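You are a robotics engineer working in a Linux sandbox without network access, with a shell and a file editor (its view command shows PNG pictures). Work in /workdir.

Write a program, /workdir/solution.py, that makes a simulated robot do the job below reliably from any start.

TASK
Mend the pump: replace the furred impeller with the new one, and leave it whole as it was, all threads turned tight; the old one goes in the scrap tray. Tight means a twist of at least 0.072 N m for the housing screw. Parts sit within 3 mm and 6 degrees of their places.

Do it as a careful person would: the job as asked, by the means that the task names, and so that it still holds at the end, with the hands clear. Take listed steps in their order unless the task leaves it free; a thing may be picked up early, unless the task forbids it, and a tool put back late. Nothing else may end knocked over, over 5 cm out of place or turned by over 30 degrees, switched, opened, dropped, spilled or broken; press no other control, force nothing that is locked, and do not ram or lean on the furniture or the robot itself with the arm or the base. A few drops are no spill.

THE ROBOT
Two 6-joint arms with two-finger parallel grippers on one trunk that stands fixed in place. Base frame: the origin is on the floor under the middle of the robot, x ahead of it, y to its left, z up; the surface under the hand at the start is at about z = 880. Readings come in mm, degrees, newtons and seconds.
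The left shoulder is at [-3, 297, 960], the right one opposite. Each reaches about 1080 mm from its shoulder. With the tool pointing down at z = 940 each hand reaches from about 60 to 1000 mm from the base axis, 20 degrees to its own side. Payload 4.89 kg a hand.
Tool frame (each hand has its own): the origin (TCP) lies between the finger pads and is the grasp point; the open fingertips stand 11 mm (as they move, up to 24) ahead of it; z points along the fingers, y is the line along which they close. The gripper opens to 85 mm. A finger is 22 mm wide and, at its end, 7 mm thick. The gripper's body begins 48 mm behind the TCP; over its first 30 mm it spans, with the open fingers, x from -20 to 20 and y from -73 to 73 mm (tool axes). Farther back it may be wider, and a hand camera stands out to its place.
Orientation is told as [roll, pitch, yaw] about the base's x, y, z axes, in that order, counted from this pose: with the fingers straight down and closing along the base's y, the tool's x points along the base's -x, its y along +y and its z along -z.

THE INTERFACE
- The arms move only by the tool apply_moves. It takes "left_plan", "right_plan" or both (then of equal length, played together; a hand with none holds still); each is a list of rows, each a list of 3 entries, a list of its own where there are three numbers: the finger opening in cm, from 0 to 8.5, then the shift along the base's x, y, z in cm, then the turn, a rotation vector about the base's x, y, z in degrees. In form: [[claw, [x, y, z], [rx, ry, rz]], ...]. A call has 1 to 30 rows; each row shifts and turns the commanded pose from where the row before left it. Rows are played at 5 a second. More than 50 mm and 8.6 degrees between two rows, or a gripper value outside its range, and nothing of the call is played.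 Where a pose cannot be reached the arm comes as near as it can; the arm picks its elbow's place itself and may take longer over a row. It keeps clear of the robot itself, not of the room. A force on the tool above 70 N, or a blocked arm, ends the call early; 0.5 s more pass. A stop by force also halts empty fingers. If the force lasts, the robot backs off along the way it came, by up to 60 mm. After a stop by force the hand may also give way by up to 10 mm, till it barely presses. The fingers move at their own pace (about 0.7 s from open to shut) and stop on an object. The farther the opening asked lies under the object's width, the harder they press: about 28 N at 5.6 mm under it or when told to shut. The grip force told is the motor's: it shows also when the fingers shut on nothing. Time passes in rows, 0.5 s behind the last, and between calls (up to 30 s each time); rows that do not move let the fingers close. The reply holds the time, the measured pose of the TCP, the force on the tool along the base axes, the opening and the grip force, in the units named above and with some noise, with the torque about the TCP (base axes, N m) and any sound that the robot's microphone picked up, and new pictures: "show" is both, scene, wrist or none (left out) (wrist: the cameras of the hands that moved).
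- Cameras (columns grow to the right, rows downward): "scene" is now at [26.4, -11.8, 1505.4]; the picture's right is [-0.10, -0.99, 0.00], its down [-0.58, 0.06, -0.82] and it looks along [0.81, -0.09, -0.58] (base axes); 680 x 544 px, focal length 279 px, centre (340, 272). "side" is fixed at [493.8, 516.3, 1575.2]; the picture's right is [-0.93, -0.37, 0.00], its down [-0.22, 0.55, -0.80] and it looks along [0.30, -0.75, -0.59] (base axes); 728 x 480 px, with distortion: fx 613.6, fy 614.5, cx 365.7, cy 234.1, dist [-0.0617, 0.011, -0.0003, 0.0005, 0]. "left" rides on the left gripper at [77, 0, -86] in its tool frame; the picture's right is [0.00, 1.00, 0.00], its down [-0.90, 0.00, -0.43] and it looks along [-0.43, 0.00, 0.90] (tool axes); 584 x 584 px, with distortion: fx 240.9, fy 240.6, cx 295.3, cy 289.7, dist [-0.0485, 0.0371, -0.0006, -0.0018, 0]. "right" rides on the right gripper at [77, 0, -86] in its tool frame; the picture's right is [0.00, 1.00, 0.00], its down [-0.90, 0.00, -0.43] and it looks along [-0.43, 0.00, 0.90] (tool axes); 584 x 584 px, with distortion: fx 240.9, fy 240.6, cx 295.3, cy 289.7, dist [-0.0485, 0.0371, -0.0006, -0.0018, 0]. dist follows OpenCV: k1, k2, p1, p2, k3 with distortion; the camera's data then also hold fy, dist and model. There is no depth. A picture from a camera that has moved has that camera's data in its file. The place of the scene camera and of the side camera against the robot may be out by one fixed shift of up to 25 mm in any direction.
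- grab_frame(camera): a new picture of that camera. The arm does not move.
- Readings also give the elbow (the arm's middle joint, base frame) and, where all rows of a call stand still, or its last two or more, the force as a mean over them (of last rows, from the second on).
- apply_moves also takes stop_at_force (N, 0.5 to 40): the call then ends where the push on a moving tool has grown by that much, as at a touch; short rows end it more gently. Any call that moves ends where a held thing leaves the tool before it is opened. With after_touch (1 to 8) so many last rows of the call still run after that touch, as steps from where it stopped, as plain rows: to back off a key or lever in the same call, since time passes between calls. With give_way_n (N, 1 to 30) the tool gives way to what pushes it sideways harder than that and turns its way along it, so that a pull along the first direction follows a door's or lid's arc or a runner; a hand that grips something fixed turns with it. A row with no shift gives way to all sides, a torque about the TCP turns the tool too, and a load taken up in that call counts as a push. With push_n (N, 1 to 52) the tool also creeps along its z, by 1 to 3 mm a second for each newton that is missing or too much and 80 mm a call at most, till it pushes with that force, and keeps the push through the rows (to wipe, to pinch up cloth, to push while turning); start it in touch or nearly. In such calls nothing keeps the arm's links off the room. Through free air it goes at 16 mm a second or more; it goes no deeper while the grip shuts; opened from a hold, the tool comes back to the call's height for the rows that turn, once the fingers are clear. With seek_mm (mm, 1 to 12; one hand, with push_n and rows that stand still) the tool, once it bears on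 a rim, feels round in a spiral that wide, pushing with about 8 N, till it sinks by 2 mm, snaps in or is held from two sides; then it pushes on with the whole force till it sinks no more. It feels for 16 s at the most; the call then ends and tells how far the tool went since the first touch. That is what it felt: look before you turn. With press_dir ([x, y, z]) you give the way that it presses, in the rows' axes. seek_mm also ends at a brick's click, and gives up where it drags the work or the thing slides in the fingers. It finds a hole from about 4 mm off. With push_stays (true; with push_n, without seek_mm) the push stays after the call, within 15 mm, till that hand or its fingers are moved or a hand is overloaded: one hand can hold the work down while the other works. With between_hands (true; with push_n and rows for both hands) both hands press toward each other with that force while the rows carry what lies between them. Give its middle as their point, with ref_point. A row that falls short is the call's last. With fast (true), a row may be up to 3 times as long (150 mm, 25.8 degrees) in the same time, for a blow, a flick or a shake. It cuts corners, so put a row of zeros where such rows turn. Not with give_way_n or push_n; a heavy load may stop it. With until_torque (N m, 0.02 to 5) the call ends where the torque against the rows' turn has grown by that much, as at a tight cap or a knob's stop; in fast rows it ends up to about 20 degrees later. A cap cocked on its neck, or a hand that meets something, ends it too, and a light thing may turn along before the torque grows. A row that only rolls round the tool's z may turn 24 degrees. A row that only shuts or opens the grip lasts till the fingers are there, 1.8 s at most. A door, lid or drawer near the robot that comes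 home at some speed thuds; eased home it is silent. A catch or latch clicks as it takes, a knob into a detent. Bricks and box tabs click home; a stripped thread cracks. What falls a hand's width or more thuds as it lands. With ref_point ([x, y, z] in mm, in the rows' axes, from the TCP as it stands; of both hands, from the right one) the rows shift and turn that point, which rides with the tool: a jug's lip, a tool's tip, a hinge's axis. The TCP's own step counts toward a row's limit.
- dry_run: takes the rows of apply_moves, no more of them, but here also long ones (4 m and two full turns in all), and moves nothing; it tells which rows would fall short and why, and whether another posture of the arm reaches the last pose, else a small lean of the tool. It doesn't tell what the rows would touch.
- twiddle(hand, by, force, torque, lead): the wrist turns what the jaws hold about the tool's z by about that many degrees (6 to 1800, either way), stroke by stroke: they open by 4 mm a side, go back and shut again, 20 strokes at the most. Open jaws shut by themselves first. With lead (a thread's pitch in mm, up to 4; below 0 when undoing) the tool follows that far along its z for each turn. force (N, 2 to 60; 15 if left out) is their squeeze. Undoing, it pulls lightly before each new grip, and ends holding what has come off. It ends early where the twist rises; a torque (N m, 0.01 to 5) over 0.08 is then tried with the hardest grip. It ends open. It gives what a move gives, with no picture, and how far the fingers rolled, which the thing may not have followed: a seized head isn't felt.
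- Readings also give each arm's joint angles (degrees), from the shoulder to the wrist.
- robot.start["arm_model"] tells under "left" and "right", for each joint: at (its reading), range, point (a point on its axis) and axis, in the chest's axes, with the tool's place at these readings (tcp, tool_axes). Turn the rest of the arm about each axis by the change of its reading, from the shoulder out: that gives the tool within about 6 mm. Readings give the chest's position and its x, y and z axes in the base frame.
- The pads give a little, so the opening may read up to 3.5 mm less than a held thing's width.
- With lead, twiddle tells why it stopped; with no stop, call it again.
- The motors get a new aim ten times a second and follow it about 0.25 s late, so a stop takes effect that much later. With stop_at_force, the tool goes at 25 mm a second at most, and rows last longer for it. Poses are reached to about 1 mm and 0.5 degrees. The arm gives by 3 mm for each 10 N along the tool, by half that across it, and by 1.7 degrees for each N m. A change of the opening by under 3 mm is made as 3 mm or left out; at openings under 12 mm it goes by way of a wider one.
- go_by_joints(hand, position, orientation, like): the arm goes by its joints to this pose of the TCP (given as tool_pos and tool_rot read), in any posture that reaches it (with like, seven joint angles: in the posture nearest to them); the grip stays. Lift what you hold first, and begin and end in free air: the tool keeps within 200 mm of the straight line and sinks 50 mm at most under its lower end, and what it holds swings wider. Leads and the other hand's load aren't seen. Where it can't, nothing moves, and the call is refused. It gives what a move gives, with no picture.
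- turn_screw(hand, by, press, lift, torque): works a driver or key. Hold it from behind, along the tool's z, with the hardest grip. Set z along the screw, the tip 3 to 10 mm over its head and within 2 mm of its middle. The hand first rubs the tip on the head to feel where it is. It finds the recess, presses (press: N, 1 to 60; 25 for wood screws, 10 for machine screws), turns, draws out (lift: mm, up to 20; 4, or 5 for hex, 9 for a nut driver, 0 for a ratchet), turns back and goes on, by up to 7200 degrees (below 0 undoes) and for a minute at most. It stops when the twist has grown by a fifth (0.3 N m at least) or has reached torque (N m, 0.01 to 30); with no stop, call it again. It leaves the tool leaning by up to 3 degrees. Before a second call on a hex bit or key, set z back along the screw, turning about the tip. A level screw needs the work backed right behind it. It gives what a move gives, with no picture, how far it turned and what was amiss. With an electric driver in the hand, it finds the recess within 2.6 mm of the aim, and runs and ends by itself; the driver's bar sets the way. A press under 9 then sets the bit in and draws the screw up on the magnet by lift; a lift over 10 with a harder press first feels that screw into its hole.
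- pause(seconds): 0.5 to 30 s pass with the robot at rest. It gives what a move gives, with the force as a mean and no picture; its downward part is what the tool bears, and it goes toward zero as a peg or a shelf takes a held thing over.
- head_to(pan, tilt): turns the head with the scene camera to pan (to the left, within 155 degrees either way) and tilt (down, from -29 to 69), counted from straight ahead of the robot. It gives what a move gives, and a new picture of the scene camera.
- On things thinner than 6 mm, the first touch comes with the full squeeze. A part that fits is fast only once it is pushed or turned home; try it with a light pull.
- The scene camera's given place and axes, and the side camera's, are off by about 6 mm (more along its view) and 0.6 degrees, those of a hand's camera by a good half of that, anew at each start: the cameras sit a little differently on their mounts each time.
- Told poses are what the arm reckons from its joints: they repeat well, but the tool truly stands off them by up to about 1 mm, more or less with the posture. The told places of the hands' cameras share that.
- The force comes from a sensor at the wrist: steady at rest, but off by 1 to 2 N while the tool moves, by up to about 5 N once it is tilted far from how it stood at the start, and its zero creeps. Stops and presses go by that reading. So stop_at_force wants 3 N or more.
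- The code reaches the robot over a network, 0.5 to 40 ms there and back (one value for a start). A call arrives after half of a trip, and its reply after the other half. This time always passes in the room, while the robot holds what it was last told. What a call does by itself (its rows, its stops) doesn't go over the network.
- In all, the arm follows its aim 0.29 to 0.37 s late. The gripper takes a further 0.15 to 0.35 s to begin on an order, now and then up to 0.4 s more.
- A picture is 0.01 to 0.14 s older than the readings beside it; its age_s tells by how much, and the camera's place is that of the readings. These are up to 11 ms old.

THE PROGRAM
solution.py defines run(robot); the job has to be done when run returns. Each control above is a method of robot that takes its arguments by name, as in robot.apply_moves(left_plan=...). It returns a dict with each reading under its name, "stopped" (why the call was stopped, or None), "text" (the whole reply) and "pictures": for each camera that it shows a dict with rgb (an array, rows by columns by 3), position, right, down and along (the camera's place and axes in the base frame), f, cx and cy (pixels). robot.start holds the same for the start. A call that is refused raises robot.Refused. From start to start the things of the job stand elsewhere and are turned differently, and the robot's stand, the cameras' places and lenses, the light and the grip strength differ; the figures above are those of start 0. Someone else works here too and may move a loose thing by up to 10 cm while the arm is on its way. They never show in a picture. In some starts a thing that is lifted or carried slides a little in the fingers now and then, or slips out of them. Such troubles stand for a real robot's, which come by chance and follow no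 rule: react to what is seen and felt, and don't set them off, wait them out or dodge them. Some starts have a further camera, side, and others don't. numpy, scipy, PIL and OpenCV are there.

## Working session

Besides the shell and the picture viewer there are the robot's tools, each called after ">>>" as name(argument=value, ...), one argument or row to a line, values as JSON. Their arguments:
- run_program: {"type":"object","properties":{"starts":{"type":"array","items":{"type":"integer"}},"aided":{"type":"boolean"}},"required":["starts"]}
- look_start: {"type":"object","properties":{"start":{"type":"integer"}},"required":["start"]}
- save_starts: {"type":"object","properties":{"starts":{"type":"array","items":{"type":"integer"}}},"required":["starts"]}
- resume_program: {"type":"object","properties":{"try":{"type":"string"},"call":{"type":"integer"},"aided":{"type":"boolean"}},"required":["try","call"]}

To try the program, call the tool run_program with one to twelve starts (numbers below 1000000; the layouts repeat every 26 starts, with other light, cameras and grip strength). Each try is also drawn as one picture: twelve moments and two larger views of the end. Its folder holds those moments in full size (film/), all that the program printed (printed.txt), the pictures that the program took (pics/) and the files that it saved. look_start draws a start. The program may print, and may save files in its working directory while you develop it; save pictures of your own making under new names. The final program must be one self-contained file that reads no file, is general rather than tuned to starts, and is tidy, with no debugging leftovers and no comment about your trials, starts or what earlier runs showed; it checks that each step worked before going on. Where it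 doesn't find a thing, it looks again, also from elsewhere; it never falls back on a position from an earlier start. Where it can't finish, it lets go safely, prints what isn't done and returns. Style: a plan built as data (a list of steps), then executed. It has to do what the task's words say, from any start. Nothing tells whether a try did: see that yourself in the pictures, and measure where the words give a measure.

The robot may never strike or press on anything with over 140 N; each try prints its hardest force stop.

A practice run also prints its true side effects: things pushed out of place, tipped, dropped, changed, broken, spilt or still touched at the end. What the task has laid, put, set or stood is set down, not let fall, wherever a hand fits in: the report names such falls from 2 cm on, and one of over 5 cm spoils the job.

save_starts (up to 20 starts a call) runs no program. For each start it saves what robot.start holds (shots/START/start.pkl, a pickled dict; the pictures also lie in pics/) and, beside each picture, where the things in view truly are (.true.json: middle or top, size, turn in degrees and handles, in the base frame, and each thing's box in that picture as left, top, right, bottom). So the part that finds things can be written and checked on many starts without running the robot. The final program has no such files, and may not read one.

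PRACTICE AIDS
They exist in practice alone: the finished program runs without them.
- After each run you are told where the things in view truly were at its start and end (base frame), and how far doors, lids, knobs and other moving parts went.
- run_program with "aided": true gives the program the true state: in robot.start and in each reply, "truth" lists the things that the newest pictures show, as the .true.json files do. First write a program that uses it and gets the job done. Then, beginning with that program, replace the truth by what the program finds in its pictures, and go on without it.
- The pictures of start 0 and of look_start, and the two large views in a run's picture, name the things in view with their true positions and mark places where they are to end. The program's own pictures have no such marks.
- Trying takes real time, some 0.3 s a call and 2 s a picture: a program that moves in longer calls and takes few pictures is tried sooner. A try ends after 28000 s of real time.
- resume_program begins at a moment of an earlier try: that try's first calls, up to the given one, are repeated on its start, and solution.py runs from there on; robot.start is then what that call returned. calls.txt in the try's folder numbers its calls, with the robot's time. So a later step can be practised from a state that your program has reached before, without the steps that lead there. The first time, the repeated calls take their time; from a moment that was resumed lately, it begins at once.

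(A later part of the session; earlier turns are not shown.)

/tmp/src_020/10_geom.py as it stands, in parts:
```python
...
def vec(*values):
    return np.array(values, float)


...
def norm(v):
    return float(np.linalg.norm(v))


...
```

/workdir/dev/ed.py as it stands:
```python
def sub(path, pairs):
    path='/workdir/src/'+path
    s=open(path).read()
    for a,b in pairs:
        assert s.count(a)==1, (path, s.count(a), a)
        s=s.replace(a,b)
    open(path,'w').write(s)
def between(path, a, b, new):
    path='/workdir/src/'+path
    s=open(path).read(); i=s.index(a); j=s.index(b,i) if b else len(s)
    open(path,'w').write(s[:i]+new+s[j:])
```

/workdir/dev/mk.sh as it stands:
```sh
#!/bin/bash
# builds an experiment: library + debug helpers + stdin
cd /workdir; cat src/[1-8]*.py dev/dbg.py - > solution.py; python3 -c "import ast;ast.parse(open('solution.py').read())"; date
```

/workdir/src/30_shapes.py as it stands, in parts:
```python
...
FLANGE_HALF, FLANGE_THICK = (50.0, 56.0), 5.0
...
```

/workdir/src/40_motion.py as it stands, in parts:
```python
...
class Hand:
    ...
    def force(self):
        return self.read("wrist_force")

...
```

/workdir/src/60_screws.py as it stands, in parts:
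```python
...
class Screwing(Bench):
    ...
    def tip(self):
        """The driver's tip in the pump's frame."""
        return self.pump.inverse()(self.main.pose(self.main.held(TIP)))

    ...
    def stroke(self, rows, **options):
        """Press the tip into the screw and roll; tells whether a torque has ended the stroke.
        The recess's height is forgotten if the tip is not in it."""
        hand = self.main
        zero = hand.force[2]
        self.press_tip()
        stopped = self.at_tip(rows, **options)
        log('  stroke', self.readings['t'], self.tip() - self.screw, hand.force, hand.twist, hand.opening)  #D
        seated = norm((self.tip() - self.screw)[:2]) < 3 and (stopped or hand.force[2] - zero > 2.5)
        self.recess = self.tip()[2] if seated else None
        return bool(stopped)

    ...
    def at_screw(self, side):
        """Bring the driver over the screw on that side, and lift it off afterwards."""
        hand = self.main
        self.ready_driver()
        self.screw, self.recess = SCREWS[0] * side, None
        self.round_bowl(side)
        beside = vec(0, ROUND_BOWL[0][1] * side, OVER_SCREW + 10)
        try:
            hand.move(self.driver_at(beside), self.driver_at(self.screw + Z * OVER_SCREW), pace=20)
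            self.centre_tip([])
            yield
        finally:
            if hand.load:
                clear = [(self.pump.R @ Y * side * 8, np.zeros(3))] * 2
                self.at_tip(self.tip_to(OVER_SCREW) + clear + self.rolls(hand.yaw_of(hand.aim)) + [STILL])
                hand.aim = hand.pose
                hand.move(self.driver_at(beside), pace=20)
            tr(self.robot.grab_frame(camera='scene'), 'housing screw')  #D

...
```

```bash
cd /workdir && cat src/20_vision.py; cat dev/mockall.sh; sed -n 1,200p dev/mock.py
```

```text
# ---------------------------------------------------------------------------
# Pictures, and fitting the edges of known shapes to them
# ---------------------------------------------------------------------------


CAMERA = Pose((77.0, 0.0, -85.5), np.array([[0, -0.9026, -0.4305], [1, 0, 0], [0, -0.4305, 0.9026]]))


class View:
    """One picture with its lens and the pose of its camera."""

    def __init__(self, picture, tcp=None, mount=np.zeros(6), grippers=()):
        self.rgb = picture["rgb"]
        self.grippers = grippers  # the pose and the opening of each
        self.smooth = cv2.GaussianBlur(self.rgb.astype(np.float32), (0, 0), 0.6)
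        axes = np.array([picture["right"], picture["down"], picture["along"]], float).T
        self.told = Pose(picture["position"], Rotation.from_matrix(axes).as_matrix())
        if tcp is not None:  # a hand's camera: tie it to the reading that the hand moves by
            self.told.p = tcp - self.told.R @ (CAMERA.R.T @ -CAMERA.p)
        self.pose = self.told.nudged(mount)
        self.focal = vec(picture["f"], picture.get("fy", picture["f"]))
        self.centre = vec(picture["cx"], picture["cy"]) - PIXEL_OFFSET
        self.dist = np.array(picture.get("dist", np.zeros(5)), float)

    def lens(self, q):
        """Pixels of points in the camera's frame; far outside for those out of sight."""
        xy = np.clip(q[..., :2] / np.maximum(q[..., 2:], 1.0), -1.6, 1.6)
        x, y = xy[..., 0], xy[..., 1]
        k1, k2, p1, p2, k3 = self.dist
        r = x * x + y * y
        bent = np.stack([x * k + 2 * p1 * x * y + p2 * (r + 2 * x * x),
                         y * k + p1 * (r + 2 * y * y) + 2 * p2 * x * y], -1)
        return np.where(q[..., 2:] > 1.0, bent * self.focal + self.centre, -1000.0)

    def pixels(self, points):
        return self.lens(self.pose.inverse()(points))

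    def ray(self, pixel):
        matrix = np.array([[self.focal[0], 0, self.centre[0]], [0, self.focal[1], self.centre[1]], [0, 0, 1]])
        x, y = cv2.undistortPointsIter(np.array(pixel, float).reshape(1, 1, 2), matrix, self.dist,
                                       None, None, (3, 30, 1e-9)).ravel()
        return unit(self.pose.R @ vec(x, y, 1))

    def inside(self, pixels, margin=2.0):
        limit = vec(*self.rgb.shape[1::-1]) - 1 - margin
        return np.all((pixels > margin) & (pixels < limit), axis=-1)

    def colours(self, pixels):
        """Colours at a two-dimensional array of pixels."""
        if not pixels.size:
            return np.zeros(pixels.shape[:2] + (3,))
        return cv2.remap(self.smooth, pixels.astype(np.float32), None, cv2.INTER_CUBIC,
                         borderMode=cv2.BORDER_REPLICATE)

    def colours_of(self, points):
        return np.maximum(self.colours(self.pixels(points[None]))[0], 1)

    def flat(self, xs, ys, z):  #D
        pixels = self.pixels(np.stack(np.broadcast_arrays(xs[:, None], ys[None, :], z), -1))  #D
        return self.colours(pixels), self.inside(pixels)  #D

    def past_grippers(self, shape, pose):
        """The shape of a thing at that pose, without the edges that a gripper hides."""
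        def visible(eye):
            samples = whole = shape(eye)
            for tool, opening in self.grippers:
                in_tool = tool.inverse() @ pose
                samples = unhidden(samples, eye, lambda points: in_gripper(in_tool(points), opening))
            return samples if len(samples) > len(whole) / 4 else whole
        return visible


# An edge sample is a row of 12: point, tangent, outward direction, and the mix
# of colours in which the inner side is the brighter one (zeros: unknown).
ANY = vec(0, 0, 0)
LIGHT = vec(0.2, 0.3, 0.5)
WARM = vec(0.5, 0.2, -1.2)
RED = vec(0.8, -0.9, 0.0)
BLUE = vec(-0.8, 0.0, 1.0)


def edge(points, tangents, outward, mix):
    return np.hstack(np.broadcast_arrays(points, tangents, outward, mix))


def line(a, b, outward, mix=ANY, gap=3.0):
    a, b = np.array(a, float), np.array(b, float)
    count = max(2, int(norm(b - a) / gap))
    share = (np.arange(count)[:, None] + 0.5) / count
    return edge(a + share * (b - a), unit(b - a), np.array(outward, float), mix)


def circle(centre, radius, mix=ANY, count=48, axes=(X, Y)):
    angles = np.linspace(0, 2 * np.pi, count, endpoint=False)[:, None]
    out = np.cos(angles) * axes[0] + np.sin(angles) * axes[1]
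    along = np.cos(angles) * axes[1] - np.sin(angles) * axes[0]
    return edge(np.array(centre, float) + radius * out, along, out, mix)


def arc(eye, z, radius, outward, mix):
    """The part of a ring round the z axis that faces the eye."""
    ring = circle(z * Z, radius, mix, 54)
    ring = ring[np.sum(unit((eye - ring[:, :3]) * vec(1, 1, 0)) * ring[:, 6:9], axis=1) > 0.55]
    ring[:, 6:9] = outward
    return ring


def rectangle(half_x, half_y, z, mix=ANY, gap=3.0, corner=2.0):
    a, b = half_x - corner, half_y - corner
    return np.vstack([line((s * half_x, -b, z), (s * half_x, b, z), s * X, mix, gap) for s in (-1, 1)]
                     + [line((-a, s * half_y, z), (a, s * half_y, z), s * Y, mix, gap) for s in (-1, 1)])


def spokes(count, inner, outer, half_width, z, mix):
    """Both long edges of spokes round the z axis, of which one lies along y."""
    rows = []
    for angle in np.arange(count) * 360 / count:
        across, along, _ = turn(Z * angle).T
        rows += [line(z * Z + inner * along + s * half_width * across, z * Z + outer * along + s * half_width * across,
                      s * across, mix) for s in (-1, 1)]
    return np.vstack(rows)


def flanks(eye, profile, mix=ANY, gap=3.0):
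    """Both outlines of a body round the z axis; profile lists (z, radius)."""
    toward = unit(eye * vec(1, 1, 0))
    across = np.cross(Z, toward)
    rows = []
    for (z0, r0), (z1, r1) in zip(profile, profile[1:]):
        slope = (r1 - r0) / (z1 - z0)
        facing = (r0 + slope * (eye[2] - z0)) / norm(eye[:2])
        if abs(facing) < 0.95:
            for side in (-1, 1):
                out = facing * toward + side * math.sqrt(1 - facing ** 2) * across
                rows.append(line(out * r0 + z0 * Z, out * r1 + z1 * Z, out, mix, gap))
    return np.vstack(rows) if rows else np.zeros((0, 12))


def faces_eye(samples, eye):
    return np.sum((eye - samples[:, :3]) * samples[:, 6:9], axis=1) > 0


def within(profile, points):
    """Which points lie inside a body round the z axis."""
    heights, radii = np.array(profile, float).T
    return np.hypot(points[..., 0], points[..., 1]) < np.interp(points[..., 2], heights, radii - 0.5, 0, 0)


def in_gripper(points, opening, margin=3.0):
    """Which points in a tool's frame lie in its gripper, or within the margin of it."""
    x, y, z = np.abs(points[..., 0]) - margin, np.abs(points[..., 1]), points[..., 2] - margin
    fingers = (y > opening / 2 - 1) & (y - margin < opening / 2 + 9 + 0.7 * np.maximum(-points[..., 2], 0)) & (z < 23)
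    return np.where(z > -49, fingers & (x < np.where(z > -19, 11, 19)), (x < 37) & (y - margin < 57) & (z > -250))


def unhidden(samples, eye, solid):
    """The samples that the eye sees; solid(points) tells which points lie inside something."""
    way = eye - samples[:, :3]
    length = np.linalg.norm(way, axis=1, keepdims=True)
    steps = np.hstack([np.minimum(np.geomspace(2, 60, 24), length - 30), np.maximum(length - np.arange(30, 160, 4), 2)])
    return samples[~solid(samples[:, None, :3] + steps[..., None] * unit(way)[:, None]).any(axis=1)]


def in_picture(view, seen, samples):
    """Pixels and outward normals of edge samples; seen maps them to the camera's frame."""
    pixels = view.lens(seen(samples[:, :3]))
    along = view.lens(seen(samples[:, :3] + 0.5 * samples[:, 3:6])) - pixels
    out = view.lens(seen(samples[:, :3] + 0.5 * samples[:, 6:9])) - pixels
    normals = along[:, ::-1] * vec(1, -1) / np.maximum(np.linalg.norm(along, axis=1, keepdims=True), 1e-9)
    return pixels, normals * np.sign(np.sum(normals * out, axis=1, keepdims=True))


def contrast(step, mix):
    """How well colour steps (inner minus outer; samples, places, 3) suit their edges."""
    return np.where(mix.any(axis=1)[:, None], np.einsum("nkc,nc->nk", step, mix),
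                    np.sqrt(np.mean(step ** 2, axis=-1)))


def find_edges(view, seen, samples, reach, floor=5.0):
    """For each sample the best edge within reach pixels: (its pixel, normal, found or not)."""
    pixels, normals = in_picture(view, seen, samples)
    offsets = np.arange(-reach - 1, reach + 1.01, 0.5)
    strip = pixels[:, None] + offsets[None, :, None] * normals[:, None]
    sideways = (normals[:, ::-1] * vec(0.8, -0.8))[:, None]
    profile = (view.colours(strip - sideways) + view.colours(strip) + view.colours(strip + sideways)) / 3
    score = contrast(profile[:, :-2] - profile[:, 2:], samples[:, 9:])
    before, here, after = score[:, :-2], score[:, 1:-1], score[:, 2:]
    offsets = offsets[2:-2]
    peaks = np.where((here >= before) & (here > after) & (here > floor),
                     np.sqrt(np.abs(here)) * np.exp(-0.5 * (offsets / reach) ** 2), 0)
    best = (np.arange(len(samples)), peaks.argmax(axis=1))
    bend = np.minimum(before[best] - 2 * here[best] + after[best], -1e-6)
    shift = offsets[best[1]] + np.clip(0.25 * (before[best] - after[best]) / bend, -0.5, 0.5)
    found = (peaks[best] > 0) & view.inside(pixels, reach + 2)
    return pixels + shift[:, None] * normals, normals, found


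def fit(terms, spread, reaches=(5, 4, 3, 2, 1.5)):
    """Fit unknowns that start at zero and are expected within their spread.

    A term is (view, shape, seen): shape(eye) gives the edge samples of a thing in its own
    frame, and seen(unknowns) its pose in the camera's frame. Gives the unknowns and, for
    each term, the share of its samples that lie on an edge."""
    spread = np.array(spread, float)
    free = np.flatnonzero(spread > 0)
    x = np.zeros(len(spread))
    for reach in reaches:
        matches = []
        for view, shape, seen in terms:
            samples = shape(seen(x).inverse().p)
            goal, normals, found = find_edges(view, seen(x), samples, reach)
            matches.append((view, seen, samples[found, :3], goal[found], normals[found], len(samples)))

        def misses(x):
            return [np.sum((view.lens(seen(x)(points)) - goal) * normals, axis=1)
                    for view, seen, points, goal, normals, _ in matches]

        for _ in range(4):
            miss = np.concatenate(misses(x))
            slopes = np.array([(np.concatenate(misses(x + 0.01 * step)) - miss) / 0.01
                               for step in np.eye(len(x))[free]])
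            weights = 1 / (1 + (miss / (0.25 * reach)) ** 2) ** 2
            x[free] -= np.linalg.solve((slopes * weights) @ slopes.T + np.diag(spread[free] ** -2),
                                       (slopes * weights) @ miss + x[free] / spread[free] ** 2)
    return x, [np.sum(np.abs(miss) < 0.8) / max(1, match[-1]) for miss, match in zip(misses(x), matches)]


SEEN = 0.5  # the share of a thing's edges that must be found
LEVEL = vec(10, 10, 0, 0, 0, 10)  # spread of a thing that stands at a known height


def fit_pose(views, shape, guess, spread=LEVEL, reaches=(5, 4, 3, 2, 1.5)):
    """The pose of one thing near a guess, and the share of its edges found in the worst view."""
    terms = [(view, view.past_grippers(shape, guess),
              lambda x, start=view.pose.inverse() @ guess: start.nudged(x)) for view in views]
    x, shares = fit(terms, spread, reaches)
    return guess.nudged(x), float(min(shares))


def scan(view, shape, guess, turns, span, gap):
    """The poses that suit the picture best: the guess, turned in each way and shifted on a level grid."""
    line_up = np.arange(-(span // gap), span // gap + 1) * gap
    shifts = np.stack(np.broadcast_arrays(line_up[:, None], line_up[None, :], 0.0), -1).reshape(-1, 3)
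    poses = [Pose(guess.p, matrix @ guess.R) for matrix in turns]
    scores = []
    for pose in poses:
        samples = shape(pose.inverse()(view.pose.p))
        samples = samples[np.linspace(0, len(samples) - 1, min(len(samples), 90)).astype(int)]
        inner, outer = (view.pixels(pose(samples[:, None, :3] + s * 0.6 * gap * samples[:, None, 6:9]) + shifts)
                        for s in (-1, 1))
        step = (view.colours(inner) - view.colours(outer)) * view.inside(inner)[..., None]
        scores.append(np.tanh(contrast(step, samples[:, 9:]) / 15).sum(axis=0) / max(1, len(samples)))
    best, which = np.max(scores, axis=0), np.argmax(scores, axis=0)
    square = best.reshape(len(line_up), -1)
    peaks = np.flatnonzero(square == cv2.dilate(square, np.ones((5, 5))))
    return [poses[which[i]].shifted(shifts[i]) for i in peaks[np.argsort(-best[peaks])]]


def yaws(step, limit):
    return [turn(Z * angle) for angle in np.arange(-limit, limit, step)]


#!/bin/bash
cd /workdir; (python3 dev/mock.py "range(0,13)" "${1:-()}" > /tmp/m1.txt 2>&1 & python3 dev/mock.py "range(13,26)" "${1:-()}" > /tmp/m2.txt 2>&1; wait); cat /tmp/m1.txt /tmp/m2.txt | awk '{k=$1; if(k==p && (k=="ELBOW"||k=="WRIST")) c++; else {if(c) print "      (+"c")"; c=0; print}; p=k}' | grep -v ^Done | cut -c1-${2:-100}
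"""Kinematic stand-in for the robot: checks logic and reach only."""
import sys, os, json, glob, pickle, builtins
os.makedirs('/tmp/mock', exist_ok=True); os.chdir('/tmp/mock')
for _f in sorted(glob.glob('/workdir/src/*.py')) + ['/workdir/dev/dbg.py']: exec(compile(open(_f).read(), _f, 'exec'))
def save(*a): pass
cv2.imwrite = lambda *a: None
def solid(profile): return np.vstack([circle(z * Z, np.interp(z, *np.array(profile).T), count=36)[:, :3] for z in np.r_[np.arange(0, profile[-1][0], 5), np.array(profile)[:, 0]]])
HULL = dict(housing=np.vstack([solid(HOUSING), rectangle(50, 56, 5)[:, :3]] + [circle((x, 0, 35), 14, axes=(Y, Z), count=16)[:, :3] for x in (-68, -55, -42)]), strainer=solid(STRAINER), old=solid(IMPELLER), new=solid(IMPELLER),
            tray=rectangle(*TRAY_HALF, TRAY_TOP)[:, :3], driver=solid(DRIVER), motor=np.vstack([rectangle(50, 56, z)[:, :3] for z in (0, -15, -30)]),
            card=np.vstack([line((158 + z * .35, -140, z), (158 + z * .35, 300, z), X, gap=15)[:, :3] for z in range(0, 260, 15)]))
class Refused(Exception): pass
class Mock:
    Refused = Refused
    def __init__(self, s, events=()):
        d = pickle.load(open(f'/workdir/shots/{s}/start.pkl', 'rb')); self.start = d; self.t = 0; self.calls = 0; self.pics = 0
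        T = {}
        for f in glob.glob(f'/workdir/shots/{s}/pics/*.true.json'):
            for t in json.load(open(f))['things']: T[t['name']] = t
        h = T['pump housing']['centre']; self.board = upright((h[0] + 9, h[1], 890))
        self.pump = self.board.shifted(Z * 66)
        c = T.get('cross screwdriver', dict(centre=self.board((60, -175, 15)), yaw=-90)); yaw = c['yaw']
        drv = Pose((0, 0, 0), turn(Z * (yaw + 90)) @ turn(X * 93.2)); drv.p = vec(*c['centre'][:2], 907) - drv.R[:, 2] * vec(102, 102, 0)
        n = T.get('new impeller', dict(centre=self.board((-30, -140, 13)), tilt=0, foot_top_z=[890]))
        new = Pose((*n['centre'][:2], n['foot_top_z'][0]))
        if n['tilt'] > 5: R = turn(Y * -n['tilt']); new = Pose(vec(*n['centre']) - R @ Z * 13.5, R)
        tr_ = T.get('drainpump scrap') or T.get('scrap tray')
        tray = upright((*(tr_.get('top') or tr_['centre'])[:2], 890), tr_['yaw']) if tr_ else self.board @ upright((10, 180, 0), 90)
        self.th = dict(housing=self.pump, strainer=self.pump, old=self.pump, new=new, tray=tray, driver=drv)
        self.screw = [6.8, 6.8]; self.over = [0, 0]
        chest = Pose(d['chest position'], np.array(d['chest axes'], float).T)
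        self.arm = {n: Arm(d['arm_model'][n], chest) for n in ('left', 'right')}
        self.cmd = {n: gripper(d, n)[0] for n in self.arm}; self.op = {n: 85. for n in self.arm}
        self.q = {n: self.arm[n].at for n in self.arm}; self.hold = {n: None for n in self.arm}
        self.events = list(events); self.F = 0; self.Tq = 0; self.push = 0
    def reply(self, stopped=None, show=()):
        self.calls += 1
        r = dict(t=round(self.t, 1), stopped=stopped, text='', pictures={})
        for n, c in self.cmd.items():
            c = c.shifted(Z * self.push) if self.hold[n] else c
            r[n + '_tool_pos'] = list(np.round(c.p, 1)); r[n + '_tool_rot'] = list(Rotation.from_matrix(c.R @ DOWN.T).as_euler('xyz', degrees=True))
            r[n + '_opening'] = self.op[n]; r[n + '_wrist_force'] = [0, 0, self.push * 3]; r[n + '_wrist_torque'] = list(-c.R[:, 2] * self.Tq); r[n + '_grip_force'] = 0
            r[n + '_joint angles'] = list(np.round(self.q[n], 1))
            if n in show:
                self.pics += 1
                cam = c @ CAMERA
                r['pictures'][n] = dict(rgb=np.full((584, 584, 3), 120, np.uint8), position=cam.p, right=cam.R[:, 0], down=cam.R[:, 1], along=cam.R[:, 2], f=240, cx=292, cy=292)
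        return r
    def head_to(self, pan, tilt):
        r = self.reply(); r['pictures']['scene'] = self.start['pictures']['scene']; return r
    def grab_frame(self, camera): return self.reply()
    def pause(self, seconds): self.t += seconds; return self.reply()
    def support(self, name, p):
        if name == 'driver': return 907
        if norm((p - self.pump.p)[:2]) < 30: return 956
        if norm((p - self.th['tray'].p)[:2]) < 30: return 894
        return 890 if p[0] > self.board.p[0] - 75 else 880
    def clearance(self, n, tool):
        held = [h[0] for h in self.hold.values() if h]
        def warn(what):
            if (what, n) != self.last or self.t > self.last_t + 3: builtins.print('   CLOSE', n, what, round(self.t), np.round(tool.p - self.pump.p))
            self.last, self.last_t = (what, n), self.t
        pts = {k: self.th[k](HULL[k]) for k in self.th if k not in held}
        pts['motor'] = self.pump(HULL['motor']); pts['card'] = self.board(HULL['card'])
        for k, p in pts.items():
            local = tool.inverse()(p); local = local[(np.abs(local[:, :2]).max(axis=1) > 20) | (local[:, 2] < -30)] if k != 'motor' else local
            if k in ('old', 'strainer', 'new') and norm(self.th[k].p - self.th['housing'].p) < 20: continue
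            if k == 'driver' and abs(tool.inverse()(self.th[k](Z * 60))[1]) < 4: continue
            if not fits_in(Pose(), self.op[n], self.op[n], local, 2.0): warn(k)
        if self.hold[n] and self.hold[n][0] == 'driver':
            d = tool @ self.hold[n][1]
            for k, p in pts.items():
                q = d.inverse()(p); r = np.interp(q[:, 2], *np.array(DRIVER).T, -99, -99)
                if (np.hypot(q[:, 0], q[:, 1]) < r + 4.5).any() and not (k in ('housing', 'motor') and min(norm((self.pump.inverse()(d(TIP)) - s)[:2]) for s in SCREWS) < 4): warn('driver-' + k)
        o = 'left' if n == 'right' else 'right'
        mine = tool(np.vstack([rectangle(37, 57, z, gap=12)[:, :3] for z in range(-50, -250, -20)] + [CAMERA.p + 26 * v for v in np.vstack([np.eye(3), -np.eye(3)])]))
        if not fits_in(self.cmd[o], self.op[o], self.op[o], mine, 3.0): warn('other hand')
    last, last_t = None, 0
    def apply_moves(self, left_plan=None, right_plan=None, show=None, stop_at_force=None, until_torque=None, ref_point=None, push_n=None, seek_mm=None, press_dir=None):
        n, plan = ('left', left_plan) if left_plan else ('right', right_plan); assert 1 <= len(plan) <= 30
        json.dumps([plan, ref_point]); stopped = None
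        ref = self.cmd[n].R.T @ np.array(ref_point) if ref_point else np.zeros(3)
        c = self.cmd[n]
        for claw, sh, by in plan:
            sh = np.array(sh) * 10; new = c.turned(turn(by), c(ref)).shifted(sh); roll = np.array(by) @ c.R[:, 2]
            pure = norm(np.array(by) - roll * c.R[:, 2]) < 0.3 and norm(sh) < .01
            if norm(new.p - c.p) > 50 or norm(by) > (24 if pure else 8.6): raise AssertionError(('row too long', sh, by))
            c = new
        for claw, sh, by in plan:
            sh = np.array(sh) * 10; c = self.cmd[n]; new = c.turned(turn(by), c(ref)).shifted(sh)
            self.t += max(0.2, norm(sh) / 25 if stop_at_force else 0)
            q = self.arm[n].solve(new)
            if q is None: builtins.print('   UNREACHABLE', n, np.round(new.p), round(self.t)); stopped = 'fell short'; break
            if abs(q[6]) > 172 or abs(q[6] - self.q[n][6]) > 60: builtins.print('   WRIST', n, q[6], self.q[n][6], round(self.t))
            if q[3] < 9: builtins.print('   ELBOW', n, q[3], round(self.t))
            self.q[n] = q; self.cmd[n] = new; self.push = 0
            if not self.hold[n] and stop_at_force:
                b = new.inverse()(self.th['driver'].p)
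                if norm(b[:2]) < 5 and b[2] < -49.3: self.cmd[n] = new = backed(new, -49.3 - b[2]); stopped = 'palm'
            for t in (0.5, 1.0): self.clearance(n, Pose(c.p + t * (new.p - c.p), turn(np.array(by) * t) @ c.R))
            if self.hold[n]:
                name, rel = self.hold[n]; pose = new @ rel
                if name == 'driver' and abs(pose.R[2, 2]) > .9:
                    for k, s in enumerate(SCREWS):
                        tip = self.pump.inverse()(pose(TIP)) - s
                        if norm(tip[:2]) < 2 and tip[2] < self.screw[k] + 1:
                            self.push = max(0, self.screw[k] - tip[2]); roll = np.array(by) @ new.R[:, 2]
                            v = self.screw[k] - roll / 280 * .6
                            if v < 6.8: self.over[k] += roll
                            self.Tq = self.over[k] * .0065; self.screw[k] = min(12.0, max(6.8, v))
                            if stop_at_force or until_torque and self.Tq > until_torque: stopped = 'touch'
                    if not self.push: self.Tq = 0
                elif pose.p[2] < self.support(name, pose.p) - .01 and sh[2] < 0:
                    self.cmd[n] = new = new.shifted(Z * (self.support(name, pose.p) - pose.p[2])); stopped = 'touch'
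                if name == 'housing' and sh[2] > 0 and min(self.screw) < 11.8 and pose.p[2] < 965: stopped = 'stuck'; self.cmd[n] = new = c
                self.th[name] = new @ rel
                if claw > 1: self.hold[n] = None
                if self.events and self.events[0][0] == name and self.th[name].p[2] > self.events[0][1]:
                    self.events.pop(0); self.hold[n] = None; p = self.th[name]; builtins.print('   (slips)', name)
                    self.th[name] = upright((*p.p[:2], self.support(name, p.p)), p.yaw) if name != 'driver' else Pose((650, p.p[1] + 50, 897), turn(Z * 20) @ turn(X * 93.2))
            elif claw == 0:
                for name, w, z in (('housing', 32, (60, 90)), ('strainer', 16, (35, 52)), ('old', 16, (14, 29)), ('new', 16, (14, 29)), ('driver', 30, (10, 100))):
                    pts = self.th[name].inverse()(new(np.outer(np.arange(0, 22, 2), Z)))
                    if ((np.hypot(*pts.T[:2]) < 5) & (pts[:, 2] > z[0]) & (pts[:, 2] < z[1])).any():
                        self.hold[n] = (name, new.inverse() @ self.th[name]); self.op[n] = w; break
            if not self.hold[n]: self.op[n] = claw * 10
            if stopped: break
        self.t += .5
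        return self.reply(stopped, (n,) if show else ())
KEY = {'housing': 'housing', 'strainer': 'strainer', 'furred impeller': 'old', 'new impeller': 'new', 'scrap tray': 'tray', 'screwdriver': 'driver'}
def fit_pose(views, shape, guess, spread=LEVEL, reaches=()):
    for v in views: v.past_grippers(shape, guess)((v.pose.inverse() @ guess).inverse().p)
    true = {board_shape: M.board, housing_shape: M.th['housing'], driver_shape: M.th['driver'], plate_shape: M.pump, bare_plate_shape: M.pump}[shape]
    return true, .8
def scan(view, shape, *a): return [M.board]
def fit(terms, spread, reaches=()):
    for v, shape, seen in terms: shape(seen(np.zeros(len(spread))).inverse().p)
    return np.zeros(len(spread)), [.8] * len(terms)
def tfit(self, views, guess, spread):
    p = M.th[KEY[self.name]]
    return (p, .8) if norm(p.p - guess.p) < 8 and views[-1].inside(views[-1].pixels(p.p)) else (guess, .1)
def tdetect(self, view, place, span):
    p = M.th[KEY[self.name]]
    return (p, .8) if np.abs(p.p - place)[:2].max() < span and view.inside(view.pixels(p.p)) else (Pose(place), .1)
Thing.fit, Thing.detect, Driver.detect = tfit, tdetect, tdetect
if __name__ == '__main__':
    events = eval(sys.argv[2]) if len(sys.argv) > 2 else ()
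    for s in eval(sys.argv[1]):
        M = Mock(s, events); builtins.print('start', s); run(M)
        builtins.print('   t', round(M.t), 'calls', M.calls, 'pics', M.pics, M.screw, {k: np.round(v.p).tolist() for k, v in M.th.items()})
```

```bash
cd /workdir && python3 - <<'E'
import sys; sys.path.insert(0,'dev')
from ed import *
sub('60_screws.py',[("clear = [(self.pump.R @ Y * side * 8, np.zeros(3))] * 2","clear = [(self.pump.R @ vec(-5, 6 * side, 0), np.zeros(3))] * 2"),
("seated = norm((self.tip() - self.screw)[:2]) < 3 and (stopped or hand.force[2] - zero > 2.5)",
 "off = self.tip() - self.screw\n        seated = norm(off[:2]) < 3 and off[2] > FLANGE_THICK and (stopped or hand.force[2] - zero > 2.5)")])
E
time python3 dev/mock.py "[0,1]" | cut -c1-200
```

```text
start 0
Done: the pump has its new impeller and both screws are tight.
   t 741 calls 349 pics 95 [6.8, 6.8] {'housing': [795.0, -120.0, 956.0], 'strainer': [795.0, -120.0, 956.0], 'old': [825.0, 3.0, 894.0], 'new': [795.0, -120.0, 956.0], 'tray': [825.0, 3.0, 890.0], 'd
start 1
Done: the pump has its new impeller and both screws are tight.
   t 714 calls 333 pics 93 [6.8, 6.8] {'housing': [795.0, 30.0, 956.0], 'strainer': [795.0, 30.0, 956.0], 'old': [805.0, 220.0, 894.0], 'new': [795.0, 30.0, 956.0], 'tray': [805.0, 220.0, 890.0], 'dri
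real	0m55.802s
user	0m53.623s
sys	0m0.137s
```

```bash
cd /workdir && dev/mk.sh < dev/e_cycle.txt
```

```text
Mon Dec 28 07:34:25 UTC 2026
```

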